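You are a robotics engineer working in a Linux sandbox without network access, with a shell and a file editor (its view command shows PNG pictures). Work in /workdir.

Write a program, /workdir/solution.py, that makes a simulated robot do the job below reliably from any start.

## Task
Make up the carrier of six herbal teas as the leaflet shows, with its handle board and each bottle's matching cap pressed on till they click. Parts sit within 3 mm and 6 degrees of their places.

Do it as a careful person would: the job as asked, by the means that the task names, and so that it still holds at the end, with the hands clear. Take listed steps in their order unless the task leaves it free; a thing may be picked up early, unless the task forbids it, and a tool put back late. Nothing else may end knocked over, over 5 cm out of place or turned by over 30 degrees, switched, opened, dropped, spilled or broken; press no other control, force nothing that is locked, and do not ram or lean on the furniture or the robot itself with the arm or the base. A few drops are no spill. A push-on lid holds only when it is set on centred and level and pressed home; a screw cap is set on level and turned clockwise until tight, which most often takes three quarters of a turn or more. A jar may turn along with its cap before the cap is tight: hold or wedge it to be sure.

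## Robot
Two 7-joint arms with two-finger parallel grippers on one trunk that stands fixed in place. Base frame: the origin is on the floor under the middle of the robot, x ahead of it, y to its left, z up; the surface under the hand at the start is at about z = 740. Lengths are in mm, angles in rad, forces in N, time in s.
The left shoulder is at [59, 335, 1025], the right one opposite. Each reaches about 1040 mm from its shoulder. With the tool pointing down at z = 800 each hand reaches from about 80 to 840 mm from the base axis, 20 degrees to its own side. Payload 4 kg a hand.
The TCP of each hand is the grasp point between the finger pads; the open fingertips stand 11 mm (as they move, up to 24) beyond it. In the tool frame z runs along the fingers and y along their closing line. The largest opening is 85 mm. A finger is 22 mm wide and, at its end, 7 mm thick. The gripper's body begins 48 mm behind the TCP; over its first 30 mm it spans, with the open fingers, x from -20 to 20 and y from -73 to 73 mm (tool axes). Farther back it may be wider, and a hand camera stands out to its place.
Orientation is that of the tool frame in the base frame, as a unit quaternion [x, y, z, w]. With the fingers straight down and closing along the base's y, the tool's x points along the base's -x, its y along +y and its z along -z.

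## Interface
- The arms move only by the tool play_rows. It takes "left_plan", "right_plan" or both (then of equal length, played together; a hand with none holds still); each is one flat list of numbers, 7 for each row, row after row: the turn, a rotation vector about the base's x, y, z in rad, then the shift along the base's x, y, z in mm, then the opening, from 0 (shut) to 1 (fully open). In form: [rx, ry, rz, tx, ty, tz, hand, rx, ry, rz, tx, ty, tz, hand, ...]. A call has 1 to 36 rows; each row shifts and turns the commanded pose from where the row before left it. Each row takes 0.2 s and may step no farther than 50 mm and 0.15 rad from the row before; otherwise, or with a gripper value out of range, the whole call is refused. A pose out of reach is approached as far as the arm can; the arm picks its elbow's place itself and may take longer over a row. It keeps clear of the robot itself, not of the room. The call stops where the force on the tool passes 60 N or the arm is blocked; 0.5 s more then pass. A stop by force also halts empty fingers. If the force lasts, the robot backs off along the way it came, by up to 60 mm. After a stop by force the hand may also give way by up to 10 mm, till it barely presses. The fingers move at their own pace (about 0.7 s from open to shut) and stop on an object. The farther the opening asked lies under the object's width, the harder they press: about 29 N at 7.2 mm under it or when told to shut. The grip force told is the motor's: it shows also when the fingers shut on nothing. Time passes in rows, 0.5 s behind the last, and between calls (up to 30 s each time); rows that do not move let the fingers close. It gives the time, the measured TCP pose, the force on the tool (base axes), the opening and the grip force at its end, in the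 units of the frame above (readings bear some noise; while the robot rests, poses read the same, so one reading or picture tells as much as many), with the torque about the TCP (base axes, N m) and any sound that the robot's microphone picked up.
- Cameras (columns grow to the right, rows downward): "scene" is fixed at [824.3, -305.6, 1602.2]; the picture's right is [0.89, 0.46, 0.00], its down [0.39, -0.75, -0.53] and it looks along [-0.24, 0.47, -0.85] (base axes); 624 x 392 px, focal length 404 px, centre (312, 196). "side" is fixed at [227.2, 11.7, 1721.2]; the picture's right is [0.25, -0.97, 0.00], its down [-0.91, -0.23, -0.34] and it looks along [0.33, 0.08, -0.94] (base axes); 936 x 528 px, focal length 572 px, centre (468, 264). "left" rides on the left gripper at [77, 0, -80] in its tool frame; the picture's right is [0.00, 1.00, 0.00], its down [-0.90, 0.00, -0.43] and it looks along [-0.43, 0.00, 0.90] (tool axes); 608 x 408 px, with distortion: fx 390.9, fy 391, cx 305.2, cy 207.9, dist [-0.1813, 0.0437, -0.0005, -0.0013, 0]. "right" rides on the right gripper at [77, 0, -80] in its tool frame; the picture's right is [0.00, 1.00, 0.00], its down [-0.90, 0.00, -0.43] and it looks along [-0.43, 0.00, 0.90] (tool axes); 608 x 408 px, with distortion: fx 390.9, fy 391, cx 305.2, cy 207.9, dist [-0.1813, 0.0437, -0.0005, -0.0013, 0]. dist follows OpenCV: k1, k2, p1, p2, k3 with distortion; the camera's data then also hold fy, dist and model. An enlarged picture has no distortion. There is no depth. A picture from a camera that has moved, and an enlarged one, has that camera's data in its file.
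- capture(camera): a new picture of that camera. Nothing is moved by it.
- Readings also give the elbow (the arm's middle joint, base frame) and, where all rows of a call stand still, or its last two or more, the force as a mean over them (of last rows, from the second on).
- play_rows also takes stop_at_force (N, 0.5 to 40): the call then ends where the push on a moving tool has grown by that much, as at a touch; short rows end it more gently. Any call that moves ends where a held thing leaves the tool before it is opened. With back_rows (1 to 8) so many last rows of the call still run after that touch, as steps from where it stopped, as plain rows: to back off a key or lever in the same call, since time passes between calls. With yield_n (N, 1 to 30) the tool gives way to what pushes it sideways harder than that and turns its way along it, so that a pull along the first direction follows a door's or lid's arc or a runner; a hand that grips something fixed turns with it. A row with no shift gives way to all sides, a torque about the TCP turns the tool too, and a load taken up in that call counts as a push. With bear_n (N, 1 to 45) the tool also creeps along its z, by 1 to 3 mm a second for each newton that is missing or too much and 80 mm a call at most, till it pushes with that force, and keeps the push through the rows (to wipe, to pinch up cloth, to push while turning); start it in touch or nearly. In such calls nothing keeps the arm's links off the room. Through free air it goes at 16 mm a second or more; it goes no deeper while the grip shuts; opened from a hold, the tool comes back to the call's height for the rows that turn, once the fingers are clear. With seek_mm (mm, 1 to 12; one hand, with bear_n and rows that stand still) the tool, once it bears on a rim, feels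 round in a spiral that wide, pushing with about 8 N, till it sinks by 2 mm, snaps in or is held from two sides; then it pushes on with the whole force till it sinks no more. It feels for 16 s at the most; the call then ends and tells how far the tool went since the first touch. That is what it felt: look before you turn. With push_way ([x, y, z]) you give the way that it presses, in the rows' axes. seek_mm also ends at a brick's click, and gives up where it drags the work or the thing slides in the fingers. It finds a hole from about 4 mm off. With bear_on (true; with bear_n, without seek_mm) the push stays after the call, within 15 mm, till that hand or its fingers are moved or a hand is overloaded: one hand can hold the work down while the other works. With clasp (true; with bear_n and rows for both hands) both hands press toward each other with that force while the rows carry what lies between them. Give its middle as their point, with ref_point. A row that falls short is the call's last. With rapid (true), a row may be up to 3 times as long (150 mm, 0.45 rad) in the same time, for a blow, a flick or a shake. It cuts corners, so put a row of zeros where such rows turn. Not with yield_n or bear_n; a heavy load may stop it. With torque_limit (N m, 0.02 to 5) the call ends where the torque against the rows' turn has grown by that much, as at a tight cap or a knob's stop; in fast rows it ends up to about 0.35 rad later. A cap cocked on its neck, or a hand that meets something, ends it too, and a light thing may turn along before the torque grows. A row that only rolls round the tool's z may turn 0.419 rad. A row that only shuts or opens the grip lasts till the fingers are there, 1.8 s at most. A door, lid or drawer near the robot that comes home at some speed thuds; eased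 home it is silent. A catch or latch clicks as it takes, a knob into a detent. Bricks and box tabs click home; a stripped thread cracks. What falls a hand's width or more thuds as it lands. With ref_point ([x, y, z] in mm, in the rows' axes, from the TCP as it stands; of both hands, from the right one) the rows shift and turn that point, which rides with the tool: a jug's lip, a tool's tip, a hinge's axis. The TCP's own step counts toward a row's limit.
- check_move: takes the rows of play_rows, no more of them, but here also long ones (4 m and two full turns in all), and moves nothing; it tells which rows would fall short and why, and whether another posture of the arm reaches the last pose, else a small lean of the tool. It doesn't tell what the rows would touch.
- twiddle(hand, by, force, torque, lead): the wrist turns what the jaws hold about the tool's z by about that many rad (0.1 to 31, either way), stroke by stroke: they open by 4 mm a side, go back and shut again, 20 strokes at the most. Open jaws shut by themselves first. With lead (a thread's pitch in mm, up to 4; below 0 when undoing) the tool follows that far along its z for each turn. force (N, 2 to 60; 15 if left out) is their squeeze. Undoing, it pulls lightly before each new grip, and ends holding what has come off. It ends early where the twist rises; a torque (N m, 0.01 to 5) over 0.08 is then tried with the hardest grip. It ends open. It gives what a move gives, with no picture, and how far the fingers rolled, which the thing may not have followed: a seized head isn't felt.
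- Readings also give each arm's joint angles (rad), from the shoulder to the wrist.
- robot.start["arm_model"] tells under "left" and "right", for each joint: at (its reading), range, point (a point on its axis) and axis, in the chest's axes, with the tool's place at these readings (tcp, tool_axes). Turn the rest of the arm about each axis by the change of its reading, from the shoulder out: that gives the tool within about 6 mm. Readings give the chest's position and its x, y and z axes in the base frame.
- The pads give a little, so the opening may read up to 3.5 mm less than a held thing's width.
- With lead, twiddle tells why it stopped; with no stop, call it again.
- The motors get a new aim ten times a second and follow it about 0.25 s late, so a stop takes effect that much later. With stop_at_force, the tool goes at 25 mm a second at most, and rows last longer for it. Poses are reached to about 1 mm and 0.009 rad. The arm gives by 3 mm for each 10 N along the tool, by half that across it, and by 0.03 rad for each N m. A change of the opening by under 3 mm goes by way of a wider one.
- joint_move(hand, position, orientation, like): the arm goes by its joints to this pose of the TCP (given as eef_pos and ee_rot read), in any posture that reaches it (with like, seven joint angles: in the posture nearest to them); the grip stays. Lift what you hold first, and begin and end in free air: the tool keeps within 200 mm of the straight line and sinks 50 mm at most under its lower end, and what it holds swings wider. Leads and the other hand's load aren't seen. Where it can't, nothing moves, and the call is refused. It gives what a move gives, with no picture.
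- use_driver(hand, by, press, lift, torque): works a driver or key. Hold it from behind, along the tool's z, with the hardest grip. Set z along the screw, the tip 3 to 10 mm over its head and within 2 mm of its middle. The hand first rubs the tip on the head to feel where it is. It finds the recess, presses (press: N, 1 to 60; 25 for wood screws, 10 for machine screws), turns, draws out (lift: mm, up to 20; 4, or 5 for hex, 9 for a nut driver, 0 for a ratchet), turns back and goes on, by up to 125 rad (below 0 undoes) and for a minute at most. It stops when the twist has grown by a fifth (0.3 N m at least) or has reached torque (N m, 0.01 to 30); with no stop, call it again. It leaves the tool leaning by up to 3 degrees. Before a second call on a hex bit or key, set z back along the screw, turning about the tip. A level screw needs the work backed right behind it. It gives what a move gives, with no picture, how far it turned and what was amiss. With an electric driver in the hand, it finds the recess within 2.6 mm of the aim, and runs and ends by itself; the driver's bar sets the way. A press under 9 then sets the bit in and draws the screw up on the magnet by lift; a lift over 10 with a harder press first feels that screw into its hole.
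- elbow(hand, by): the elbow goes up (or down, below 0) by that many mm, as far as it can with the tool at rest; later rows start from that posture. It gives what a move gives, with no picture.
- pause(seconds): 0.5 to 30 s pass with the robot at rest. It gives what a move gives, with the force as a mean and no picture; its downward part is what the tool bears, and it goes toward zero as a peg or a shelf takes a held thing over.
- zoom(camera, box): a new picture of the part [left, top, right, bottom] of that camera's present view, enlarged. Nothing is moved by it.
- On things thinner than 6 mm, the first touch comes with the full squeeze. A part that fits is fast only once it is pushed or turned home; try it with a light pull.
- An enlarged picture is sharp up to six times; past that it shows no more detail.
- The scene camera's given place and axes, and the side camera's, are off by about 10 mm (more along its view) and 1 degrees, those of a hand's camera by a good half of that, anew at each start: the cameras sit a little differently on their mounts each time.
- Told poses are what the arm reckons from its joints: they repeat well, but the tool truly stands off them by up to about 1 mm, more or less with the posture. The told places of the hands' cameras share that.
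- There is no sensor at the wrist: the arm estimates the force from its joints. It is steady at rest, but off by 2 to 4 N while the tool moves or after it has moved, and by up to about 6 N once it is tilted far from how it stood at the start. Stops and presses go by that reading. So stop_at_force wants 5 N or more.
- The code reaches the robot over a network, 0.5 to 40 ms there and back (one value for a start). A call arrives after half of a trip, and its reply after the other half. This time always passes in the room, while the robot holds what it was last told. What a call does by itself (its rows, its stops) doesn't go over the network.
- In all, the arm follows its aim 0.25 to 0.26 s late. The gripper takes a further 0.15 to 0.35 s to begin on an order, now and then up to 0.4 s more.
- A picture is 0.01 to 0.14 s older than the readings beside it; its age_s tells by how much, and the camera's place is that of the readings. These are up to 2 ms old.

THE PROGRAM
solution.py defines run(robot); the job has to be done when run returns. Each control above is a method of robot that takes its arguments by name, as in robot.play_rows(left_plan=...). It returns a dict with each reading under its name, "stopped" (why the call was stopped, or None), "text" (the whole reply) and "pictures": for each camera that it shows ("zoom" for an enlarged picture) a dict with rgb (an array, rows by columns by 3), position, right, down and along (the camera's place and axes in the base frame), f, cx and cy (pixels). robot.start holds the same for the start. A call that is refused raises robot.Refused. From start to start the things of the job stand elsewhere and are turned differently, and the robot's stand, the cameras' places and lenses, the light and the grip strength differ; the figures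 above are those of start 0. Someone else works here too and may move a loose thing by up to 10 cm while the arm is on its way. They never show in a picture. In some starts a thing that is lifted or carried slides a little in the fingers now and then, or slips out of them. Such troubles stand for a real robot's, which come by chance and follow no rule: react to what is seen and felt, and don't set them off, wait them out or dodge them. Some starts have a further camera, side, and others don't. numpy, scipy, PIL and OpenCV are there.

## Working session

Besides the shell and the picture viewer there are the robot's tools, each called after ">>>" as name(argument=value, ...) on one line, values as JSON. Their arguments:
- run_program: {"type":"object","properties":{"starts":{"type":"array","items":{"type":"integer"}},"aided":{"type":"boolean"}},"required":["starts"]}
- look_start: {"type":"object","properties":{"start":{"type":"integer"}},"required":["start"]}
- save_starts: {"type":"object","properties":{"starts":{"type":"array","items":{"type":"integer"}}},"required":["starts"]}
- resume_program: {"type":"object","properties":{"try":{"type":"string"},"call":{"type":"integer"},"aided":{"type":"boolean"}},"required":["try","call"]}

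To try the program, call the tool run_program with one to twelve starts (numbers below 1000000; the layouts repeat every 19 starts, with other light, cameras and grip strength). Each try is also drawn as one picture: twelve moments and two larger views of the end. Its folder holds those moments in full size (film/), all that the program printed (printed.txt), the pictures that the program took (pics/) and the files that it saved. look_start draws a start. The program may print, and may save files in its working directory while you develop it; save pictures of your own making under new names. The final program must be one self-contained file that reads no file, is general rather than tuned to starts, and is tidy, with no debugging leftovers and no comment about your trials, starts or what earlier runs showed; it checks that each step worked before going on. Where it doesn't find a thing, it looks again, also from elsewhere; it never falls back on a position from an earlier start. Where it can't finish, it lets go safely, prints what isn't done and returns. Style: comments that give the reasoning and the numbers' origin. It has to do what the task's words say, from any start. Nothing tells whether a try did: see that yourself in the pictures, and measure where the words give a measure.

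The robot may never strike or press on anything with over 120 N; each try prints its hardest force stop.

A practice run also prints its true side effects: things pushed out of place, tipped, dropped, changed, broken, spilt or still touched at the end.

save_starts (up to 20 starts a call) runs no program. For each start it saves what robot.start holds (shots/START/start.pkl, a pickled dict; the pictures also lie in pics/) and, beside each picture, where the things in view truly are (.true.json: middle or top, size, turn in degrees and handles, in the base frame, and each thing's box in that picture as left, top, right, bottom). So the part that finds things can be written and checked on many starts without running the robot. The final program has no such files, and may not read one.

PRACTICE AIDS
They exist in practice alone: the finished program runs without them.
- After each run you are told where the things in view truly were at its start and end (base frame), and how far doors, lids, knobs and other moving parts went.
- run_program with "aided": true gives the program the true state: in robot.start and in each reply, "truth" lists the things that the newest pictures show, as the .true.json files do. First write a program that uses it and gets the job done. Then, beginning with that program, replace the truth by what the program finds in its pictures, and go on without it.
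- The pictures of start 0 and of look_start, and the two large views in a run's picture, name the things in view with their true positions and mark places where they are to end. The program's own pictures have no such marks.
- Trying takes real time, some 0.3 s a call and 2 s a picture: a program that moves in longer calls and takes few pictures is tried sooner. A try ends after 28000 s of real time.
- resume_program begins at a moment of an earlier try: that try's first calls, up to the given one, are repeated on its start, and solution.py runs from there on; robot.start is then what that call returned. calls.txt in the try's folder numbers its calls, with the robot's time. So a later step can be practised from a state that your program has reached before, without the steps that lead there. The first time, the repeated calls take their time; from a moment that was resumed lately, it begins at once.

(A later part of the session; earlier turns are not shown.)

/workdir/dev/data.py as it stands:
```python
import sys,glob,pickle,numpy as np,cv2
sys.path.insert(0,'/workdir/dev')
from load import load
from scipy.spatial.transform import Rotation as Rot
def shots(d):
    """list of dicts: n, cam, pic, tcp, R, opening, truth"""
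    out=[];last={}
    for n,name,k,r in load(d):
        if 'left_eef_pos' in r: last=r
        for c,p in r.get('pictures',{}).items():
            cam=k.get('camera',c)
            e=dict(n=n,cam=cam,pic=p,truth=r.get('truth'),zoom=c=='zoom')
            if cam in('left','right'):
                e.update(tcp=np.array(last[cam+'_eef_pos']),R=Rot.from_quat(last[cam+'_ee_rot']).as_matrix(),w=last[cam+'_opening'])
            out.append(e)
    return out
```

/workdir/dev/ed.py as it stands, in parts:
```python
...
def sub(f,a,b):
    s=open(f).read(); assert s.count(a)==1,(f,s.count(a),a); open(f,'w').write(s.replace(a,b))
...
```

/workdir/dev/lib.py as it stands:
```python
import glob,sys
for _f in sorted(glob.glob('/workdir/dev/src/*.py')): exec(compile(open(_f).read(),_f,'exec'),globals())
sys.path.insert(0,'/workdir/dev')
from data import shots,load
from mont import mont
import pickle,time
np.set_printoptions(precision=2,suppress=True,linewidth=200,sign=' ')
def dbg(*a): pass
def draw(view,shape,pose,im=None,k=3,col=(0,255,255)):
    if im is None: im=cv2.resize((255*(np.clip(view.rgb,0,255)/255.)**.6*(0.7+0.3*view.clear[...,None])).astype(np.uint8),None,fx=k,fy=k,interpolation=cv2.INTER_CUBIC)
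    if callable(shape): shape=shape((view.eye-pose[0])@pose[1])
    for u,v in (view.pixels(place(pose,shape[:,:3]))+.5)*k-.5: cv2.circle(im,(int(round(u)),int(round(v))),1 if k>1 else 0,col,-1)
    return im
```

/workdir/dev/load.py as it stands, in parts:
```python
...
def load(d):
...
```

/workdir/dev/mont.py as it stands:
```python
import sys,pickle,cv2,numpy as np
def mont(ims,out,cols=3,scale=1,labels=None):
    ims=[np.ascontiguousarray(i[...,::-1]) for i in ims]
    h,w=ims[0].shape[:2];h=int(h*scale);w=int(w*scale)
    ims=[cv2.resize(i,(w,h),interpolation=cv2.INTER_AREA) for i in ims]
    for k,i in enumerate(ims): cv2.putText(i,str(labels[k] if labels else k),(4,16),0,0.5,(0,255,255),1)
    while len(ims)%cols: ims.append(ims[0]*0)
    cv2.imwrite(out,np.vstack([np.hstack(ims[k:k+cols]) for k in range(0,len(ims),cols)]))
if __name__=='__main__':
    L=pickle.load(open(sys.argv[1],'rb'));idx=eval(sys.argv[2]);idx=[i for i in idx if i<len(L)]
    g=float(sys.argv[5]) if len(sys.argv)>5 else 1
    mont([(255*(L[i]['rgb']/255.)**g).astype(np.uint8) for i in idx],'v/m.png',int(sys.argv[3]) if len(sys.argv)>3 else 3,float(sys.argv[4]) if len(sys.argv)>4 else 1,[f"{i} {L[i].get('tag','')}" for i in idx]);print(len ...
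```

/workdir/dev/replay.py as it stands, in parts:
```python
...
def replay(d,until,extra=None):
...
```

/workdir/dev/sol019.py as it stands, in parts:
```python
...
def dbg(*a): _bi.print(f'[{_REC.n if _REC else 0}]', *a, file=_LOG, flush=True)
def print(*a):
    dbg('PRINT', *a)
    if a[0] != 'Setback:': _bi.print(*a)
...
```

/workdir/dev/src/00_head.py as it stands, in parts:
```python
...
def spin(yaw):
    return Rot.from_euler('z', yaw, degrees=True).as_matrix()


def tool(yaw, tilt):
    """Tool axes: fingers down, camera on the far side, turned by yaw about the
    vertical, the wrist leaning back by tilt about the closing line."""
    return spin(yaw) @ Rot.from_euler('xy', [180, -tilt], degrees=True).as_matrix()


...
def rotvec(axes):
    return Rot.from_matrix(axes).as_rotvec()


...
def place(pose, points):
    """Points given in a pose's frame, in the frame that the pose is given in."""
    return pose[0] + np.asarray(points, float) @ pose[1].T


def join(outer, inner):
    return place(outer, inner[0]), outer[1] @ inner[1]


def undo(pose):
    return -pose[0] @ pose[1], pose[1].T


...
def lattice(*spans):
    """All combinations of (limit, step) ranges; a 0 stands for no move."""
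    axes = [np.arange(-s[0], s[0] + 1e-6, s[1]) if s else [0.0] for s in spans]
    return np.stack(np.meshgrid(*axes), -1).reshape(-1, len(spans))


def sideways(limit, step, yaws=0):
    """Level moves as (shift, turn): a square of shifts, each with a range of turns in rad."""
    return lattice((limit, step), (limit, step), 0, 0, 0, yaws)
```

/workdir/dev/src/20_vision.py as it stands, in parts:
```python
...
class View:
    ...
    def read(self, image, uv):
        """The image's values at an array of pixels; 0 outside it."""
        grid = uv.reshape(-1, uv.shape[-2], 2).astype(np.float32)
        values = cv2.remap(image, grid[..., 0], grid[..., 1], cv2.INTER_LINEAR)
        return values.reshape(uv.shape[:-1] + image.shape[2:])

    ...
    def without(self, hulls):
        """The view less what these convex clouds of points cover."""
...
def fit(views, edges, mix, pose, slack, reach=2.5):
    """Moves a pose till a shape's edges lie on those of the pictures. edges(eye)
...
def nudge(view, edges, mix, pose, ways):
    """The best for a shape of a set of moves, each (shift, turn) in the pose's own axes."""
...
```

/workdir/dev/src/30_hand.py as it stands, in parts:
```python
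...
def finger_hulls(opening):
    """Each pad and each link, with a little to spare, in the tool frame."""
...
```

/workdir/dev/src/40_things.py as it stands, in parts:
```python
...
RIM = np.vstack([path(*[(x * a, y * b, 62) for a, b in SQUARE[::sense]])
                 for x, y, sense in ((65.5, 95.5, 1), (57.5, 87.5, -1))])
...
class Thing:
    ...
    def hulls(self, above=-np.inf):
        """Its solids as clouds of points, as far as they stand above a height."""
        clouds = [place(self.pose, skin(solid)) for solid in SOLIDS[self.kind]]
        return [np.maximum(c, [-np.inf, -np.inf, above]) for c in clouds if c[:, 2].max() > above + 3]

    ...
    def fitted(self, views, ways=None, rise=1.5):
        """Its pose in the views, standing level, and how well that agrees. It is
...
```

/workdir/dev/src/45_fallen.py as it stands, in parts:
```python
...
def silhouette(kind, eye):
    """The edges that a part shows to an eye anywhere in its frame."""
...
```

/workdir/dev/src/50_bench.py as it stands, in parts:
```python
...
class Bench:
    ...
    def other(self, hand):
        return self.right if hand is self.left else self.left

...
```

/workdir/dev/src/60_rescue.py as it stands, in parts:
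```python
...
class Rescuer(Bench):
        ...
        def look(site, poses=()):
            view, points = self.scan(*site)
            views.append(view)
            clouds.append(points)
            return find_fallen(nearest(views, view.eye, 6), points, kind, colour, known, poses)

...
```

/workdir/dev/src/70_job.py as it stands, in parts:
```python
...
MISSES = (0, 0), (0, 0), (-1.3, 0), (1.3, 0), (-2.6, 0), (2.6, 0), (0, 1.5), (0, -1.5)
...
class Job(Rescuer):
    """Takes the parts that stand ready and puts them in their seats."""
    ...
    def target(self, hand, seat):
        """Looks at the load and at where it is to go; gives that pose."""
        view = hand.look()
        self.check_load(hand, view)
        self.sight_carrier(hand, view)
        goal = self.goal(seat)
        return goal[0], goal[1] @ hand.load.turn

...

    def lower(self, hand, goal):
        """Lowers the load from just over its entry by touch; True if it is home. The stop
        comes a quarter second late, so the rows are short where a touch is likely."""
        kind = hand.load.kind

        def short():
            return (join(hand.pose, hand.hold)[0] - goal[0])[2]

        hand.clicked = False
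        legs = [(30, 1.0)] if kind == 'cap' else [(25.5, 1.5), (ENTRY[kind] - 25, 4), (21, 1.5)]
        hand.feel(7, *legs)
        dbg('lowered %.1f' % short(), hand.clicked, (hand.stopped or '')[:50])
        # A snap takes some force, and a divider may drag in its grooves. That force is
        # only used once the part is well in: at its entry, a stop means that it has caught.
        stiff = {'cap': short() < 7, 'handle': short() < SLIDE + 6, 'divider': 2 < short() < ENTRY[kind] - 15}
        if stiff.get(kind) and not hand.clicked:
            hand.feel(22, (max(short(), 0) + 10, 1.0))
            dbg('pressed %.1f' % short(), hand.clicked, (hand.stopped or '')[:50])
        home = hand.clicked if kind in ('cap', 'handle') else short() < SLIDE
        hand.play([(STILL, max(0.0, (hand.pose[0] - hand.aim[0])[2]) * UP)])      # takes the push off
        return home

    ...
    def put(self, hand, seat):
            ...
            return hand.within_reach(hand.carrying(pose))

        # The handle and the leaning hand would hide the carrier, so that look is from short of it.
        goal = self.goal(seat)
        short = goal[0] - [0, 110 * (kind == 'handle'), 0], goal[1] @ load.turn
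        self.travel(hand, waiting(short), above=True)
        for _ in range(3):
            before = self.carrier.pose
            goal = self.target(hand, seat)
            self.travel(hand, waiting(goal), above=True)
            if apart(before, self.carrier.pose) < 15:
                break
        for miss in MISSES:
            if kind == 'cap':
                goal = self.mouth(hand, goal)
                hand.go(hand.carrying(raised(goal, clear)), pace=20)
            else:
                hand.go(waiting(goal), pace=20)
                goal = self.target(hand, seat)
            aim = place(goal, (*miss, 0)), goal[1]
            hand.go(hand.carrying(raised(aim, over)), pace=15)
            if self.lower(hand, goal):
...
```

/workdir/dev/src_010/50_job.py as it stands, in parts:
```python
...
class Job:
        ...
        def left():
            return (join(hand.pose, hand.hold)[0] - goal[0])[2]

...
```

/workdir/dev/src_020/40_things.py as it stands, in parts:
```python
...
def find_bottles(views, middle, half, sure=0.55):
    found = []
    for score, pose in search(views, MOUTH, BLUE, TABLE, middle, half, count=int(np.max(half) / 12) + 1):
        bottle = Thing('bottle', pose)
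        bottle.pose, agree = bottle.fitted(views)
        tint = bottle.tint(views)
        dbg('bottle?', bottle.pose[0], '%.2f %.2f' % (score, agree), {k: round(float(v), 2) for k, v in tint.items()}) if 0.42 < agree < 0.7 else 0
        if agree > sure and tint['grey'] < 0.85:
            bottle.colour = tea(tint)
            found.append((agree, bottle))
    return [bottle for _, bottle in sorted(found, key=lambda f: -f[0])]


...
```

View /workdir/v/m.png

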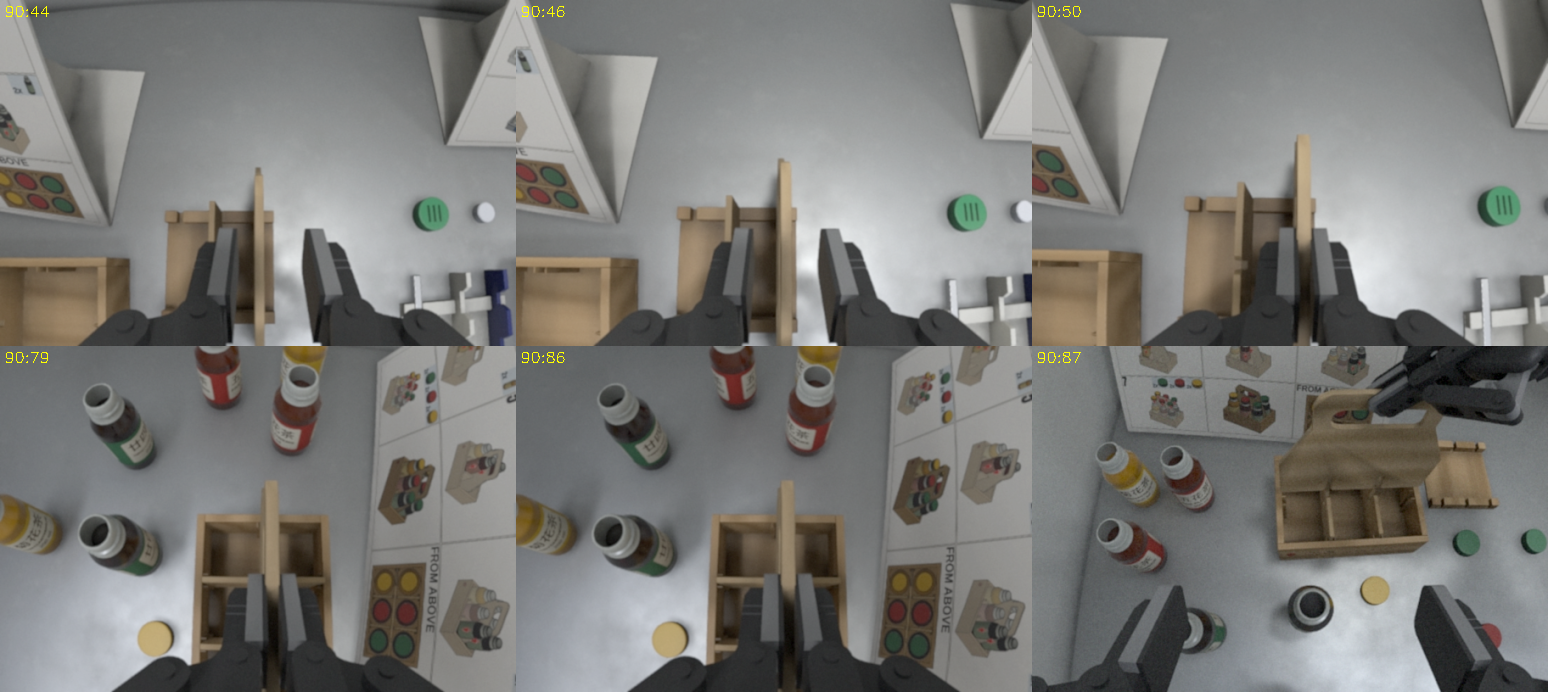

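```bash
cd /workdir/dev; ls ../runs/020_start90; for r in ../runs/020_start*; do echo $r; python - $r <<'E'
import sys,re
L=open(sys.argv[1]+'/log.txt').read().splitlines()
c=[];n=0
for l in L:
    if ' carrier [' in l: c.append(l)
    if 'lowered' in l:
        n+=1
        if n in(2,3,4): print('  ',c[-1][:60],'|',l[:30])
E
done
```

```text
calls.txt
film
film.png
log.txt
pics
printed.txt
rec.pkl
solution.py
../runs/020_start83
   [64] carrier [697.   129.78 739.22] 6.87 [ 0.24 -0.17  0.16] | [67] lowered -0.9 False stoppe
   [78] carrier [696.68 128.23 738.66] 7.09 [ 0.08 -0.27 -0.38] | [81] lowered 1.1 True stopped 
   [99] carrier [696.84 130.1  739.52] 6.88 [ 0.32 -0.14 -0.02] | [102] lowered 0.7 False stoppe
../runs/020_start84
   [65] carrier [618.13 127.22 739.56] -2.64 [-0.04 -0.15  0.05 | [67] lowered -1.0 False stoppe
   [79] carrier [618.29 125.39 738.68] -2.73 [ 0.21 -0.15 -0.13 | [82] lowered 0.8 True stopped 
   [100] carrier [618.79 127.07 739.63] -2.60 [-0.05  0.01  0.4 | [103] lowered 1.1 False stoppe
../runs/020_start85
   [63] carrier [653.84 123.42 740.84] -12.60 [-0.2   0.03  0.1 | [65] lowered -1.2 False stoppe
   [77] carrier [654.66 120.87 739.25] -12.52 [-0.4  -0.18 -0.4 | [79] lowered 52.4 False stoppe
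   [87] carrier [655.1  120.87 739.36] -12.44 [ 0.43 -0.    0.1 | [90] lowered 2.1 True stopped 
../runs/020_start86
   [64] carrier [697.87 107.85 740.5 ] 1.56 [-0.24 -0.06 -0.54] | [66] lowered -0.6 False stoppe
   [78] carrier [698.2  108.87 738.3 ] 1.62 [ 0.27  0.05 -0.65] | [81] lowered 2.1 True stopped 
   [99] carrier [698.42 107.73 741.12] 1.60 [-0.1   0.36  0.59] | [102] lowered 0.5 False stoppe
../runs/020_start87
   [63] carrier [678.49 111.17 739.91] 6.06 [0.08 0.08 0.12] 0. | [65] lowered -0.9 False stoppe
   [77] carrier [679.42 111.14 739.63] 6.16 [ 0.24  0.25 -0.25] | [80] lowered 0.5 True stopped 
   [98] carrier [678.79 110.66 739.83] 6.17 [-0.28 -0.47  0.59] | [101] lowered 1.6 False stoppe
../runs/020_start88
   [64] carrier [616.43 121.95 739.84] -6.33 [ 0.07 -0.23 -0.   | [66] lowered 1.4 False stopped
   [78] carrier [618.07 121.83 739.31] -6.33 [ 0.1  -0.1  -0.21 | [81] lowered 2.1 True stopped 
   [99] carrier [617.21 121.85 740.36] -6.26 [-0.03 -0.06  1.21 | [102] lowered 0.5 False stoppe
../runs/020_start89
   [64] carrier [680.23 135.59 739.36] -6.92 [ 0.03  0.08 -0.09 | [66] lowered -0.7 False stoppe
   [78] carrier [680.72 134.76 739.07] -6.84 [ 0.17 -0.22 -0.01 | [81] lowered 0.8 True stopped 
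   [99] carrier [680.43 135.33 739.97] -6.82 [-0.6  -0.01  0.64 | [102] lowered 1.2 False stoppe
../runs/020_start90
   [65] carrier [686.11 111.68 740.21] 2.96 [-0.37  0.37 -0.92] | [67] lowered 0.8 False stopped
   [79] carrier [684.39 113.81 738.78] 2.96 [ 0.31 -0.11 -0.6 ] | [81] lowered 55.2 False stoppe
   [89] carrier [684.2  113.97 738.84] 3.08 [-0.18  0.16  0.06] | [91] lowered 55.2 False stoppe
../runs/020_start91
   [65] carrier [672.36 135.78 739.79] -5.23 [ 0.09 -0.34 -0.61 | [68] lowered -0.6 False stoppe
   [80] carrier [673.25 134.28 739.96] -5.28 [ 0.17 -0.04  0.07 | [82] lowered 4.8 False stopped
   [101] carrier [672.9  135.82 740.22] -5.18 [-0.05  0.66 -0.5 | [104] lowered 0.8 False stoppe
../runs/020_start92
   [76] carrier [616.58 119.74 740.58] 6.08 [-0.16 -0.23  0.32] | [78] lowered -0.9 False stoppe
   [90] carrier [615.71 118.25 739.82] 6.09 [ 0.27  0.03 -0.09] | [92] lowered 6.6 False stopped
   [111] carrier [617.13 119.91 740.67] 6.08 [0.5  0.32 0.43] 0 | [114] lowered 1.1 False stoppe
../runs/020_start93
   [64] carrier [613.72 106.42 739.92] 2.99 [ 0.4  -0.02 -0.05] | [66] lowered -0.6 False stoppe
   [78] carrier [613.89 105.71 739.2 ] 2.90 [ 0.   -0.06 -0.32] | [81] lowered 0.3 True stopped 
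   [126] carrier [613.62 106.05 740.01] 3.03 [ 0.13 -0.3   0.94 | [129] lowered 1.0 False stoppe
../runs/020_start94
   [63] carrier [654.61 121.83 740.49] -10.56 [-0.12 -0.89  0.0 | [65] lowered 0.5 False stopped
   [77] carrier [654.   120.83 739.17] -10.50 [-0.17  0.36 -0.6 | [80] lowered 2.8 True stopped 
   [98] carrier [655.21 121.66 740.34] -10.52 [-0.75 -0.37  0.6 | [101] lowered 0.1 False stoppe
```

```bash
cd /workdir/dev; sed -n 1,70p src/30_hand.py; sed -n 222,265p src/30_hand.py
```

```text
# ---------------------------------------------------------------- the arms

# A hand's camera in its tool frame as the robot's description gives it: place; right, down, along.
LENS = np.array([77.0, 0.0, -80.0]), np.array([[0, 1, 0], [-0.9026, 0, -0.4305], [-0.4305, 0, 0.9026]]).T
WIDE = 85.0     # the largest opening
STILL = np.zeros(3)
# Where each hand rests, out of the other's way.
PARK = {'left': np.array([340.0, 350, 1090]), 'right': np.array([360.0, -420, 1090])}


def tip(opening):
    """How far the fingertips stand beyond the TCP, from 11 mm when open to 24
    when shut: they swing on links 57 mm long."""
    return 10.8 + np.sqrt(57.15 ** 2 - (opening / 2 - 5) ** 2) - 43.04


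def pad_edges(_eye):
    """Edges of the wide-open black pads (22 x 38 mm) and of their light backing."""
    y, z = 43.0, tip(WIDE)
    one = np.vstack([path((10.7, y + 1.5, z - 5), (10.7, y + 1.5, z - 36), step=1),
                     path((10.7, y + 6.65, z - 36), (10.7, y + 6.65, z - 14), step=1),
                     path((10.7, y + 3, z - 37.76), (10.7, y + 6, z - 37.76), step=0.5),
                     path((-6.5, y, z), (6.5, y, z), step=1),
                     path((-11.4, y, z - 36), (-11.4, y, z - 6), step=1)])
    return np.vstack([one, one * [1, -1, 1, -1, 1, -1]])


def skin(solid, step=12.0):
    """Points on a solid: (middle, half sizes, whether it is round about its z)."""
    middle, half, is_round = solid
    axes = [np.linspace(-1, 1, int(2 * h / step) + 2) for h in half]
    points = np.stack(np.meshgrid(*axes), -1).reshape(-1, 3)
    points = points[np.abs(points).max(1) > 0.999]
    if is_round:
        flat = points[:, :2]
        flat *= np.abs(flat).max(1, keepdims=True) / (norm(flat, axis=1, keepdims=True) + 1e-9)
    return np.array(middle) + points * half


def finger_hulls(opening):
    """Each pad and each link, with a little to spare, in the tool frame."""
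    y, z = opening / 2, tip(opening)
    pad = [(x, b, c) for x in (-12, 12) for b, c in
           ((y - 0.5, z), (y + 8, z), (y + 14, z - 15), (y + 14, z - 40), (y - 0.5, z - 40))]
    link = [(x, b, c) for x in (-15, 16) for b, c in
            ((y + 4, z - 38), (y + 20, z - 32), (y + 32, z - 39), (y / 2 + 58, -48),
             (y / 2 + 58, -62), (y / 2 + 4, -62))]
    return [np.array(hull) * [1, side, 1] for hull in (pad, link) for side in (1, -1)]


# Behind the fingers: the gripper's body, its neck and plug, the camera, its mount and the wrist.
BODY = [((0, 0, -68), (20, 73, 20), False), ((0, 0, -109), (38, 38, 21), True),
        ((-42, 0, -100), (13, 14, 22), False), ((82, 0, -97), (19, 14, 19), False),
        ((41, 0, -145), (41, 46, 15), False), ((0, 0, -200), (47, 47, 70), True)]


@functools.lru_cache(maxsize=32)
def hand_points(opening):
    """Points all over the hand and wrist, in the tool frame."""
    points = np.array([hull[k] + share * (hull[j] - hull[k]) for hull in finger_hulls(opening)
                       for k in range(len(hull)) for j in range(k) for share in (0, 0.33, 0.67, 1)])
    return np.vstack([np.unique(np.round(points / 1.5) * 1.5, axis=0)] + [skin(s, 18) for s in BODY])


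class Hand:
    """One arm with its camera. Rows move the commanded pose, which the robot keeps
    from call to call and follows with a small chance error. So that pose, the aim,
    is kept here too: steering by the readings would add one such error to the next."""
        self.grip(self.width + 3)
        self.grip(opening)

    def picture(self):
        return self.robot.capture(camera=self.side)['pictures'][self.side]

    def calibrate(self, pictures):
        """The camera sits up to 2 cm and a degree off its mount. The open fingers,
        which it always sees, show where it is. True if they were made out."""
        self.cast = colour_cast(pictures)
        views = [View(picture, self.cast, LENS) for picture in pictures]
        ways = lattice((18, 1.5), (18, 1.5), (27, 3), 0, 0, 0)
        fits = [fit(views, pad_edges, GREY, nudge(view, pad_edges, GREY, at(0, 0, 0), ways),
                    (5, 5, 5, 0.02, 0.02, 0.02), 3) for view in views[-2:]]
        pose, agree = max(fits, key=SECOND)
        self.lens = join(undo(pose), LENS)
        dbg('calib', self.side, agree, self.lens[0] - LENS[0], self.cast)
        return agree > 0.7

    def fingers(self, pose):
        return [place(pose, hull) for hull in finger_hulls(self.opening)]

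    def view(self, picture):
        """A picture as a view from the trued camera, less the fingers."""
        axes = np.column_stack([picture[k] for k in ('right', 'down', 'along')])
        pose = join((np.array(picture['position']), Rot.from_matrix(axes).as_matrix()), undo(LENS))
        return View(picture, self.cast, join(pose, self.lens), pose).without(self.fingers(pose))

    def look(self):
        """A new view. The camera's told place and the tool's differ by a millimetre
        or so with the posture; the aim is kept in the camera's reckoning."""
        view = self.view(self.picture())
        self.aim = self.aim[0] + view.tool[0] - self.pose[0], view.tool[1] @ self.pose[1].T @ self.aim[1]
        self.skew = view.tool[0] - self.told[0], view.tool[1] @ self.told[1].T
        self.pose = view.tool
        return view

    def carrying(self, pose):
        """The tool's pose that brings the load to a pose."""
        return join(pose, undo(self.hold))

    def load_points(self):
        """Points on the load, in the tool frame."""
        return place(self.hold, self.load.points()) if self.load else np.zeros((0, 3))
```

```bash
cd /workdir/dev; cat replay.py; cat same.py; sed -n 56,82p src/45_fallen.py; sed -n 150,162p src/45_fallen.py; sed -n 155,162p src/50_bench.py; grep "calib" ../runs/020_start*/log.txt | grep right | cut -c1-150
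```

```text
"""replays a recorded run through the current source; stops (raises Stop) when call `until` is asked for"""
from lib import *
class Stop(BaseException): pass
class Replay:
    class Refused(Exception): pass
    def __init__(s,d,until):
        s.L=load(d);s.start=s.L[0][3];s.n=0;s.until=until
    def __getattr__(s,name):
        def call(**k):
            s.n+=1
            if s.n>=s.until or s.n>=len(s.L): raise Stop()
            n,nm,kk,r=s.L[s.n]
            if nm!=name: print('DIVERGED at',n,nm,name);raise Stop()
            if 'refused' in r: raise s.Refused(r['refused'])
            return r
        return call
def replay(d,until,extra=None):
    import lib
    if extra: exec(open('/workdir/dev/%s.py'%extra).read(),lib.__dict__)
    r=Replay(d,until);job=lib.Job(r)
    try: job.work()
    except Stop: pass
    job.robot=job.left.robot=job.right.robot=None
    return job,r
"""replays a recorded run through the current source and reports calls that differ: same.py RUN until [harness..]"""
import glob,sys,time
sys.path.insert(0,'/workdir/dev')
from load import load
src=''.join(open(f).read() for f in sorted(glob.glob('/workdir/dev/src/*.py')))
if '-novia' in sys.argv: src=src.replace('hand.posture[0]) > 0.8','hand.posture[0]) > 99').replace('np.clip(depth + 8, 25, 80)','25')
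for a in sys.argv[3:]:
    if a[0]!='-': src+=open('/workdir/dev/%s.py'%a).read()
G={'dbg':lambda *a:None}
exec(compile(src,'all','exec'),G)
import numpy as np
class Stop(BaseException): pass
class Replay:
    class Refused(Exception): pass
    def __init__(s,d,until): s.L=load(d);s.start=s.L[0][3];s.n=0;s.until=until;s.bad=0
    def __getattr__(s,name):
        def call(**k):
            s.n+=1
            if s.n>=s.until or s.n>=len(s.L): raise Stop()
            n,nm,kk,r=s.L[s.n]
            if nm!=name or set(k)!=set(kk): print('DIVERGED at',n,nm,name,list(k),list(kk));raise Stop()
            for key in k:
                a,b=k[key],kk[key]
                if isinstance(a,list):
                    if len(a)!=len(b) or np.abs(np.subtract(a,b)).max()>0.02:
                        print('differs',n,key,len(a)//7,len(b)//7,np.round(np.reshape(a,(-1,7)).sum(0)-np.reshape(b,(-1,7)).sum(0),2) if 'plan' in key else '');s.bad+=1
                        if s.bad>8: raise Stop()
                elif a!=b: print('differs',n,key,a,b)
            if 'refused' in r: raise s.Refused(r['refused'])
            return r
        return call
r=Replay(sys.argv[1],int(sys.argv[2]));t=time.time()
try: G['run'](r)
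except Stop: pass
print(sys.argv[1],'replayed',r.n,'of',len(r.L),'%.0fs'%(time.time()-t))
def flipped(thing):
    return join(thing.pose, (HEIGHT[thing.kind] * UP, np.diag([1.0, -1, -1])))


def silhouette(kind, eye):
    """The edges that a part shows to an eye anywhere in its frame."""
    if kind in OUTLINE:
        rows = outline(kind)
        narrow = ((eye - rows[:, :3]) * np.cross(rows[:, 3:], (0, -1, 0))).sum(1) > 0
        rows[:, 1] = np.where(narrow, -2.5, 2.5) * np.sign(eye[1])
        return rows
    corners, ringed = PROFILE[kind]
    corners, rows = np.array([(r, 0, z) for r, z in corners], float), []
    far, toward = np.hypot(*eye[:2]) + 1e-6, np.arctan2(eye[1], eye[0])
    for r, _, z, dr, _, dz in path(*corners):
        grazing = (r + dr * (eye[2] - z) / dz) / far if dz > 0.5 else 2
        for a in toward + np.array([1, -1]) * np.arccos(grazing) if abs(grazing) < 0.9 else ():
            rows.append([r * np.cos(a), r * np.sin(a), z, dr * np.cos(a), dr * np.sin(a), dz])
    for k in ringed:
        circle = ring(corners[k, 0], corners[k, 2])
        out, up = circle[:, :2] @ eye[:2] / corners[k, 0] - corners[k, 0], eye[2] - corners[k, 2]
        facing = [dz * out - dr * up > 0.1 * np.hypot(dr, dz) * norm(eye)
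                  for dr, _, dz in np.diff(corners[k - 1:k + 2], axis=0)]
        rows += list(circle[facing[0] | facing[1]])
    return np.array(rows)



def fit_freely(views, kind, pose, slack=4.0, swing=0.08):
    """Fits a part that may lie any way; a round one has no turn about its own axis."""
    middle = at(0, 0, HEIGHT[kind] / 2)

    def edges(eye):
        return silhouette(kind, eye + middle[0]) - np.r_[middle[0], 0, 0, 0]

    turns = swing, swing, swing * (kind in OUTLINE)
    pose, agree = fit(views, edges, None, join(pose, middle), (slack, slack, slack, *turns), 3.5)
    return join(pose, undo(middle)), agree


            hand.rebase()

    def look_from(self, hand, x, y, z, tilt):
        camera = np.array([x, y, z], float), tool(0, tilt)
        self.travel(hand, hand.within_reach(join(camera, (-LENS[0], np.eye(3)))), WIDE)
        return hand.look()

    def unfold(self, hand):
../runs/020_start83/log.txt:[4] calib right 0.9966666666666667 [  5.89  -1.99 -11.37] [0.96 1.02 1.02]
../runs/020_start84/log.txt:[4] calib right 0.9950738916256158 [-3.65  2.04 -3.57] [1.   0.99 1.01]
../runs/020_start85/log.txt:[4] calib right 1.0 [-8.2   3.49 17.02] [1.01 0.99 1.  ]
../runs/020_start86/log.txt:[4] calib right 1.0 [-8.09  0.05 12.98] [0.95 1.01 1.05]
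../runs/020_start87/log.txt:[4] calib right 1.0 [ 7.72 -0.36 -4.49] [0.95 1.   1.05]
../runs/020_start88/log.txt:[4] calib right 1.0 [ 0.58 -7.03  0.29] [0.99 0.99 1.01]
../runs/020_start89/log.txt:[4] calib right 0.9976689976689976 [ 1.41 -1.38 10.21] [0.91 1.   1.09]
../runs/020_start90/log.txt:[4] calib right 1.0 [ 3.52 -5.38 -2.88] [0.97 1.   1.03]
../runs/020_start91/log.txt:[4] calib right 0.9947089947089947 [ 6.68  1.09 -6.56] [1.   1.01 0.99]
../runs/020_start92/log.txt:[4] calib right 1.0 [ 1.97 -0.29  3.91] [0.93 1.   1.06]
../runs/020_start93/log.txt:[4] calib right 0.998272884283247 [-7.55 -2.35  3.48] [0.92 1.01 1.07]
../runs/020_start94/log.txt:[4] calib right 0.998158379373849 [-0.94  3.01  4.26] [0.92 0.99 1.09]
```

```bash
cd /workdir/dev; cat > t_rel.py <<'E'
from replay import *
import lib
def test(d,until,out):
    job,r=replay(d,until)
    L=load(d)
    # the last left picture
    n=max(k for k in range(1,until) if L[k][1]=='capture' and L[k][2]['camera']=='left')
    view=job.left.view(L[n][3]['pictures']['left'])
    hand=job.right;ld=hand.load
    fingers=[place(hand.pose,h) for h in finger_hulls(hand.opening)]
    hp=join(hand.pose,hand.hold)
    v=view.without(fingers)
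    def edges(eye):
        rows=silhouette('handle',eye);return rows[rows[:,2]<126]
    start=nudge(v,edges,None,hp,lattice((8,1),0,(6,2),0,0,0))
    pose,agree=fit([v],edges,None,start,(3,1,3,0,0.01,0.005))
    ld.pose=pose
    cv=v.without(ld.hulls())
    cp,ca=job.carrier.fitted([cv],sideways(6,1,(0.03,0.015)))
    seen=join(undo(cp),pose)[0]; think=join(undo(job.carrier.pose),hp)[0]
    print(d,n,'handle',pose[0]-hp[0],'%.2f'%agree,'carrier',cp[0]-job.carrier.pose[0],'%.2f'%ca,'rel seen',seen,'think',think)
    im=draw(v,edges,pose);im=draw(cv,RIM,cp,im,col=(255,0,255))
    cv2.imwrite(out,im[:900,500:1500,::-1])
test('../runs/020_start90',88,'/workdir/v/a.png')
test('../runs/020_start90',98,'/workdir/v/b.png')
test('../runs/020_start85',86,'/workdir/v/c.png')
E
time python t_rel.py
```

```text
../runs/020_start90 87 handle [ 2.23 -1.64 -0.52] 0.81 carrier [ 2.3  -2.95  2.55] 0.99 rel seen [  0.78   2.4   88.67] think [  0.78   1.09  91.74]
../runs/020_start90 97 handle [ 1.79  0.07 -0.82] 0.78 carrier [ 2.29 -3.05  2.65] 1.00 rel seen [  0.08   1.55  88.81] think [ 0.42 -1.59 92.28]
../runs/020_start85 85 handle [-0.59  2.33 -3.01] 0.76 carrier [-1.01  2.75  0.48] 1.00 rel seen [  1.08   0.28  89.03] think [  0.58   0.6   92.52]
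real	1m5.311s
user	1m1.285s
sys	0m1.705s
```

View /workdir/v/a.png

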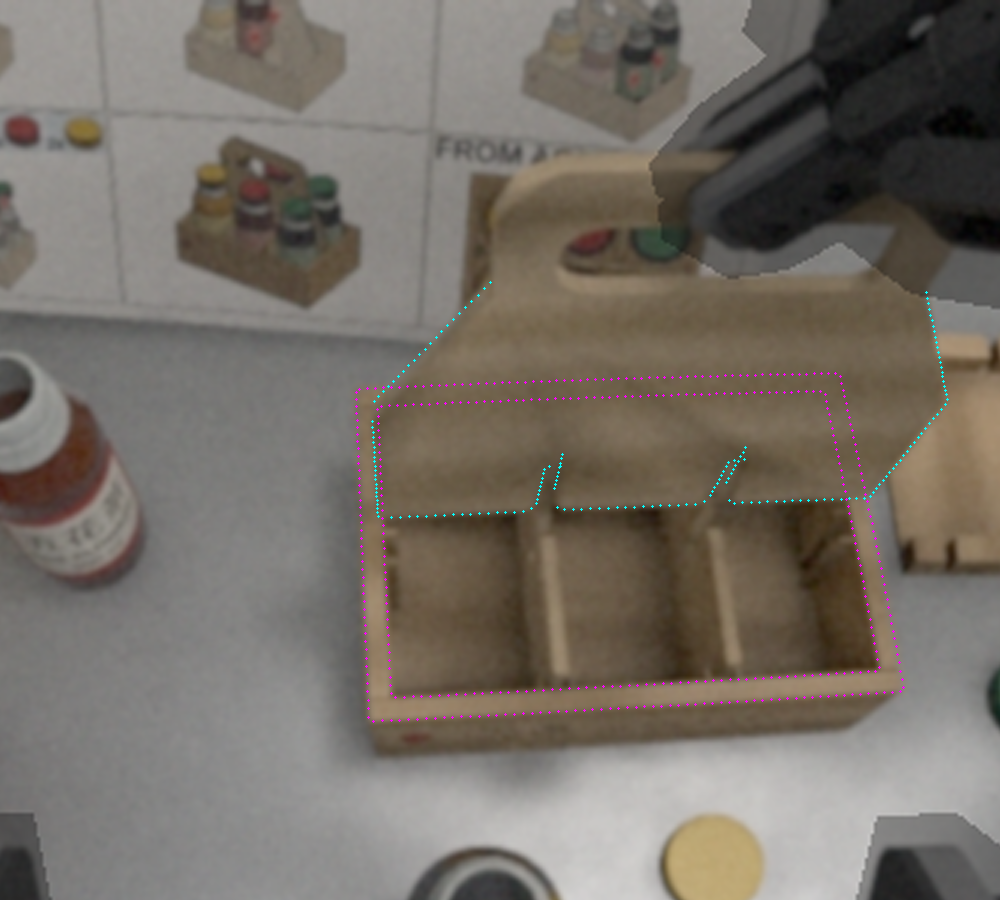

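```bash
cd /workdir/dev; cat > t_rel.py <<'E'
from replay import *
import lib
def hook(d,until):
    L=load(d)
    orig=lib.Job.review;low=lib.Job.lower;state={}
    def review(job,hand):
        n=job.robot.n
        view=job.left.view(L[n][3]['pictures']['left'])
        ld=hand.load
        hp=join(hand.pose,hand.hold)
        v=view.without(hand.fingers(hand.pose))
        def edges(eye):
            rows=silhouette('handle',eye);return rows[rows[:,2]<126]
        start=nudge(v,edges,None,hp,lattice((8,1),0,(6,2),0,0,0))
        pose,agree=fit([v],edges,None,start,(3,1,3,0,0.01,0.005))
        keep=ld.pose;ld.pose=pose
        cp,ca=job.carrier.fitted([v.without(ld.hulls())],sideways(6,1,(0.03,0.015)));ld.pose=keep
        seen=join(undo(cp),pose); 
        toolrel=join(undo(job.carrier.pose),hand.pose)
        hold=join(undo(toolrel),seen)
        print(n,'%.2f %.2f'%(agree,ca),'seen',seen[0],np.degrees(rotvec(spin(90).T@seen[1])),'think',join(undo(job.carrier.pose),hp)[0],'hold seen',hold[0],'hold',hand.hold[0],' at catch: ',join(state['rel'],hold)[0])
        return orig(job,hand)
    def lower(job,hand,goal):
        r=low(job,hand,goal)
        state['rel']=join(undo(job.carrier.pose),hand.pose)
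        if hand.load.kind=='handle': print('   lower',r,join(state['rel'],hand.hold)[0],np.degrees(rotvec(spin(90).T@join(state['rel'],hand.hold)[1])))
        return r
    lib.Job.review=review;lib.Job.lower=lower
    replay(d,until)
    lib.Job.review=orig;lib.Job.lower=low
hook('../runs/020_start90',158)
hook('../runs/020_start85',92)
E
time python t_rel.py
```

```text
   lower False [  0.66   0.55  63.57] [-0.19 -0.06  0.09]
85 0.78 1.00 seen [  0.82   2.33  88.44] [-0.19 -0.28  0.08] think [  0.9    1.24  91.87] hold seen [-106.65   -0.2   138.08] hold [-105.28   -0.12  134.75]  at catch:  [  0.58   1.64  60.14]
   lower False [  1.02   0.19  63.49] [-0.35 -0.11 -0.03]
95 0.78 0.99 seen [-0.12  1.58 89.26] [ 0.19 -0.02  0.13] think [-0.08 -0.03 92.87] hold seen [-106.37   -0.14  138.57] hold [-105.28   -0.12  134.76]  at catch:  [  1.02   1.81  59.88]
   lower False [ 0.43 -1.12 62.06] [-0.17  0.02  0.14]
105 0.81 1.00 seen [  0.42   2.88  91.22] [-0.07  0.    0.05] think [  0.6    0.47  92.87] hold seen [-105.73   -0.3   136.55] hold [-106.51   -0.12  133.74]  at catch:  [  0.25   1.28  60.41]
   lower False [-0.23  2.05 65.04] [ 0.06 -0.06  0.08]
115 0.74 0.99 seen [-1.07  4.39 87.22] [ 0.17 -0.69  0.13] think [-0.59  0.71 91.32] hold seen [-105.78   -0.58  137.94] hold [-105.92   -0.12  132.42]  at catch:  [-0.71  5.76 60.96]
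   lower False [ 0.34 -2.29 62.55] [-0.18 -0.18 -0.25]
125 0.84 1.00 seen [  0.66   3.86  88.36] [-0.21 -0.97  0.14] think [  0.85   0.36  93.25] hold seen [-106.46   -0.32  138.41] hold [-105.93   -0.12  132.43]  at catch:  [  0.16   1.22  57.67]
   lower False [  0.84   2.92  65.12] [-0.21  0.09  0.16]
135 0.77 0.99 seen [  0.54   3.58  87.08] [-0.17 -0.72  0.05] think [ 1.19 -0.53 91.91] hold seen [-105.92   -0.78  138.77] hold [-105.93   -0.12  132.43]  at catch:  [  0.18   7.05  60.31]
   lower False [-0.97  0.09 64.24] [-0.07 -0.01  0.01]
145 0.72 0.99 seen [-3.11  7.83 92.89] [ 0.13 -1.02 -0.08] think [-0.84  0.87 91.46] hold seen [-99.73  -2.37 135.89] hold [-105.93   -0.12  132.43]  at catch:  [-3.22  7.05 65.66]
   lower False [  1.63   0.75  63.74] [ 0.03 -0.22  0.01]
155 0.83 1.00 seen [-0.06  4.82 87.51] [-0.04 -1.26  0.02] think [ 0.53 -0.13 92.21] hold seen [-105.23   -0.72  139.23] hold [-105.94   -0.12  132.44]  at catch:  [  1.03   5.72  59.06]
Setback: the handle does not go in
   lower False [-0.08  0.84 61.07] [ 0.21 -0.26  0.37]
83 0.81 1.00 seen [  0.69   0.39  89.91] [-0.17  0.23 -0.13] think [  0.26   0.63  92.93] hold seen [-105.91    0.39  137.45] hold [-103.77   -0.03  135.29]  at catch:  [  0.33   0.61  58.03]
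   lower True [  0.65   0.44  10.34] [-0.21 -0.11  0.11]
real	0m49.133s
user	0m47.584s
sys	0m1.257s
```

```bash
cd /workdir/dev; cat > t_rel.py <<'E'
from replay import *
import lib,pickle
data=[]
def hook(d,until,extra=None):
    L=load(d)
    orig=lib.Job.review
    def review(job,hand):
        n=job.robot.n
        if hand.load.kind=='handle' and hand is job.right and L[n][1]=='capture' and L[n][2]['camera']=='left' and not hand.source:
            view=job.left.view(L[n][3]['pictures']['left'])
            r=orig(job,hand)
            data.append((d,n,view.without(hand.fingers(hand.pose)),job.carrier.pose,hand.load.pose,hand.pose))
            return r
        return orig(job,hand)
    lib.Job.review=review
    replay(d,until,extra)
    lib.Job.review=orig
hook('../runs/020_start90',158)
hook('../runs/020_start85',92)
pickle.dump(data,open('/tmp/rel.pkl','wb'))
E
python t_rel.py; cat > t_rel2.py <<'E'
from lib import *
import lib
data=pickle.load(open('/tmp/rel.pkl','rb'))
for top,slack,ways in ((126,(3,1,3,0,.01,.005),lattice((8,1),0,(6,2),0,0,0)),(200,(3,1,3,0,.01,.005),lattice((8,1),0,(6,2),0,(.02,.02),0)),(200,(3,.5,3,0,.01,0),lattice((8,1),0,(6,2),0,(.02,.02),0)),(126,(3,.5,3,0,.01,0),lattice((8,1),0,(6,2),0,(.02,.02),0))):
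  print(top,slack)
  for d,n,view,cp,hp,tp in data:
    ld=Thing('handle',hp);car=Thing('carrier',cp)
    rim,ca=car.fitted([view.without(ld.hulls())],sideways(6,1,(0.03,0.015)))
    exp=join(rim,join(undo(cp),hp))
    def edges(eye):
        rows=silhouette('handle',eye);return rows[rows[:,2]<top]
    pose,agree=fit([view],edges,None,nudge(view,edges,None,exp,ways),slack)
    sh,ax=join(undo(exp),pose)
    hold=join(undo(tp),join(hp,(sh,ax)))
    print(' ',n,'%.2f %.2f'%(agree,ca),sh,np.degrees(rotvec(ax)),'foot in tool (level axes)',(spin(93).T@tp[1]@hold[0]),'swing %.2f'%np.degrees(rotvec(spin(93).T@tool(93,40)@hold[1])[1]))
E
python t_rel2.py
```

```text
Setback: the handle does not go in
126 (3, 1, 3, 0, 0.01, 0.005)
  85 0.80 1.00 [ 1.16 -0.22 -3.7 ] [-0.   -0.27 -0.02] foot in tool (level axes) [   7.     -0.81 -174.6 ] swing -0.34
  95 0.78 1.00 [ 3.08  0.34 -3.33] [ 0.   -0.11  0.13] foot in tool (level axes) [   7.11    0.88 -174.26] swing -0.14
  105 0.79 1.00 [ 3.07  0.56 -3.93] [-0.   -0.57 -0.08] foot in tool (level axes) [   6.67    0.07 -173.51] swing 0.05
  115 0.74 0.99 [ 3.47  0.24 -4.81] [ 0.   -0.82  0.03] foot in tool (level axes) [   9.      0.82 -174.31] swing -0.21
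  125 0.84 1.00 [ 3.64 -0.02 -4.51] [-0.   -0.94  0.01] foot in tool (level axes) [   9.73   -0.39 -173.98] swing -0.32
  135 0.77 0.99 [ 3.78 -0.01 -4.99] [-0.   -1.   -0.06] foot in tool (level axes) [   8.84   -0.34 -174.52] swing -0.38
  145 0.78 0.99 [ 4.94  0.26 -4.99] [-0.   -1.33 -0.03] foot in tool (level axes) [  11.2     0.65 -174.46] swing -0.71
  155 0.85 1.00 [ 4.89  0.34 -4.3 ] [-0.   -1.37  0.01] foot in tool (level axes) [  10.47    0.44 -173.82] swing -0.75
  83 0.80 1.00 [-0.19 -0.07 -2.55] [ 0.    0.22 -0.22] foot in tool (level axes) [   7.32   -2.99 -172.87] swing 0.43
200 (3, 1, 3, 0, 0.01, 0.005)
  85 0.73 1.00 [ 1.   -0.28 -3.97] [-0.   -0.08 -0.06] foot in tool (level axes) [   6.83   -0.87 -174.88] swing -0.14
  95 0.75 1.00 [ 3.01  0.33 -3.46] [ 0.   -0.04  0.12] foot in tool (level axes) [   7.04    0.86 -174.38] swing -0.06
  105 0.76 1.00 [ 2.89  0.54 -4.03] [-0.   -0.31 -0.14] foot in tool (level axes) [   6.49    0.04 -173.61] swing 0.31
  115 0.69 0.99 [ 3.08 -0.06 -5.51] [ 0.  -0.2 -0.2] foot in tool (level axes) [   8.61    0.52 -175.01] swing 0.42
  125 0.78 1.00 [ 3.69 -0.   -4.55] [ 0.   -0.94 -0.01] foot in tool (level axes) [   9.78   -0.37 -174.03] swing -0.33
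  135 0.73 0.99 [ 3.56  0.03 -4.92] [-0.   -0.62 -0.13] foot in tool (level axes) [   8.62   -0.31 -174.46] swing 0.00
  145 0.71 0.99 [ 4.67 -0.15 -5.97] [ 0.   -0.7  -0.32] foot in tool (level axes) [  10.93    0.24 -175.44] swing -0.08
  155 0.78 1.00 [ 4.99  0.32 -4.34] [-0.   -1.56  0.03] foot in tool (level axes) [  10.57    0.42 -173.86] swing -0.94
  83 0.74 1.00 [-0.2   0.15 -1.95] [ 0.    0.35 -0.25] foot in tool (level axes) [   7.37   -2.78 -172.27] swing 0.56
200 (3, 0.5, 3, 0, 0.01, 0)
  85 0.74 1.00 [ 1.05 -0.19 -3.83] [ 0.   -0.14 -0.  ] foot in tool (level axes) [   6.88   -0.78 -174.74] swing -0.20
  95 0.74 1.00 [ 2.95  0.23 -3.68] [-0.    0.04 -0.  ] foot in tool (level axes) [   6.97    0.76 -174.61] swing 0.02
  105 0.76 1.00 [ 2.94  0.59 -3.88] [ 0.   -0.39  0.  ] foot in tool (level axes) [   6.54    0.1  -173.45] swing 0.23
  115 0.70 0.99 [ 3.12  0.16 -5.06] [ 0.   -0.26  0.  ] foot in tool (level axes) [   8.65    0.74 -174.56] swing 0.36
  125 0.79 1.00 [ 3.69 -0.01 -4.57] [ 0.   -0.96 -0.  ] foot in tool (level axes) [   9.77   -0.38 -174.05] swing -0.34
  135 0.71 0.99 [ 3.63  0.14 -4.73] [ 0.  -0.7  0. ] foot in tool (level axes) [   8.68   -0.19 -174.26] swing -0.09
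  145 0.73 0.99 [ 4.85  0.3  -4.99] [ 0.   -1.15  0.  ] foot in tool (level axes) [  11.11    0.69 -174.46] swing -0.53
  155 0.77 1.00 [ 4.99  0.26 -4.46] [ 0.   -1.56  0.  ] foot in tool (level axes) [  10.57    0.36 -173.98] swing -0.94
  83 0.73 1.00 [-0.19  0.28 -1.76] [-0.    0.31 -0.  ] foot in tool (level axes) [   7.42   -2.66 -172.08] swing 0.51
126 (3, 0.5, 3, 0, 0.01, 0)
  85 0.81 1.00 [ 1.19 -0.16 -3.59] [ 0.   -0.29 -0.  ] foot in tool (level axes) [   7.02   -0.76 -174.5 ] swing -0.35
  95 0.77 1.00 [ 2.98  0.28 -3.48] [-0. -0.  0.] foot in tool (level axes) [   7.      0.81 -174.4 ] swing -0.02
  105 0.81 1.00 [ 3.27  0.47 -4.16] [ 0.   -0.88  0.  ] foot in tool (level axes) [   6.87   -0.03 -173.74] swing -0.27
  115 0.75 0.99 [ 3.6   0.12 -5.12] [ 0.   -1.06  0.  ] foot in tool (level axes) [   9.13    0.71 -174.62] swing -0.44
  125 0.83 1.00 [ 3.71 -0.06 -4.6 ] [ 0.   -1.07 -0.  ] foot in tool (level axes) [   9.8    -0.43 -174.07] swing -0.45
  135 0.78 0.99 [ 3.92 -0.03 -5.05] [ 0.   -1.21  0.  ] foot in tool (level axes) [   8.98   -0.36 -174.59] swing -0.60
  145 0.78 0.99 [ 5.07  0.21 -5.12] [ 0.  -1.5  0. ] foot in tool (level axes) [  11.33    0.6  -174.59] swing -0.88
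  155 0.85 1.00 [ 4.95  0.24 -4.5 ] [ 0.   -1.52 -0.  ] foot in tool (level axes) [  10.53    0.35 -174.02] swing -0.90
  83 0.77 1.00 [-0.18 -0.06 -2.63] [-0.    0.03 -0.  ] foot in tool (level axes) [   7.33   -2.99 -172.95] swing 0.23
```

```bash
cd /workdir/dev; cat swing.py; cat build.py; cat ed.py; cp -r src src_021; python - <<'E'
from ed import *
sub(J,'''    def lower(self, hand, goal):''','''    def line_up(self, hand):
        """Corrects where the handle's foot is held to be along the carrier. The other camera
        has both in one picture and face on, so that no camera's error comes between them."""
        load, view = hand.load, self.other(hand).look().without(hand.fingers(hand.pose))
        rim, sure = self.carrier.fitted([view.without(load.hulls())], sideways(6, 1, (0.03, 0.015)))
        expected = join(rim, join(undo(self.carrier.pose), load.pose))
        edges = functools.partial(silhouette, load.kind)
        start = nudge(view, edges, None, expected, lattice((8, 1), 0, (6, 2), 0, (0.02, 0.02), 0))
        pose, agree = fit([view], edges, None, start, (3, 0.5, 3, 0, 0.01, 0))
        shift, axes = join(undo(expected), pose)
        dbg('line_up %.2f %.2f' % (agree, sure), shift, np.degrees(rotvec(axes)))
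        if min(agree, sure) > 0.55:
            hand.hold = join(hand.hold, (shift * (1, 0, 0), axes))

    def lower(self, hand, goal):''')
sub(J,'''        for miss in MISSES:
''','''        for caught, miss in enumerate(MISSES):
''')
sub(J,'''                goal = self.target(hand, seat)
            aim =''','''                goal = self.target(hand, seat)
            if caught and kind == 'handle':
                self.line_up(hand)
            aim =''')
E
```

```text
# ---- development only: a wrong belief about how the handle hangs
_take3 = Job.take
def _take4(self, hand, kind, colour, goal):
    _take3(self, hand, kind, colour, goal)
    if kind == 'handle':
        r = np.random.default_rng(int(abs(self.robot.start['pictures']['scene']['position'][0]) * 1000))
        p = at(0, 0, 160)
        e = (np.array([r.uniform(-2, 2), 0, 0]), turn((0, r.choice([-1, 1]) * r.uniform(0.025, 0.06), 0)))
        dbg('SWUNG', e[0], np.degrees(rotvec(e[1])))
        hand.hold = join(join(join(hand.hold, p), e), undo(p))
Job.take = _take4
import glob,sys,re
src=''.join(open(f).read() for f in sorted(glob.glob('/workdir/dev/src/*.py')))
if 'final' in sys.argv:
    src=''.join(l for l in src.splitlines(True) if not l.strip().startswith('dbg('))
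else:
    for a in sys.argv[1:]: src+=open('/workdir/dev/%s.py'%a).read()
    src+=open('/workdir/dev/recorder.py').read()
compile(src,'solution.py','exec')
open('/workdir/solution.py','w').write(src);print(len(src.splitlines()),'lines')
H='/workdir/dev/src/30_hand.py';B='/workdir/dev/src/50_bench.py';R='/workdir/dev/src/60_rescue.py';J='/workdir/dev/src/70_job.py';T='/workdir/dev/src/40_things.py';F='/workdir/dev/src/45_fallen.py';V='/workdir/dev/src/20_vision.py';P='/workdir/dev/src/00_head.py'
def sub(f,a,b):
    s=open(f).read(); assert s.count(a)==1,(f,s.count(a),a); open(f,'w').write(s.replace(a,b))
def between(f,a,b,new):
    s=open(f).read();i=s.index(a);j=s.index(b,i) if b else len(s);open(f,'w').write(s[:i]+new+s[j:])
```

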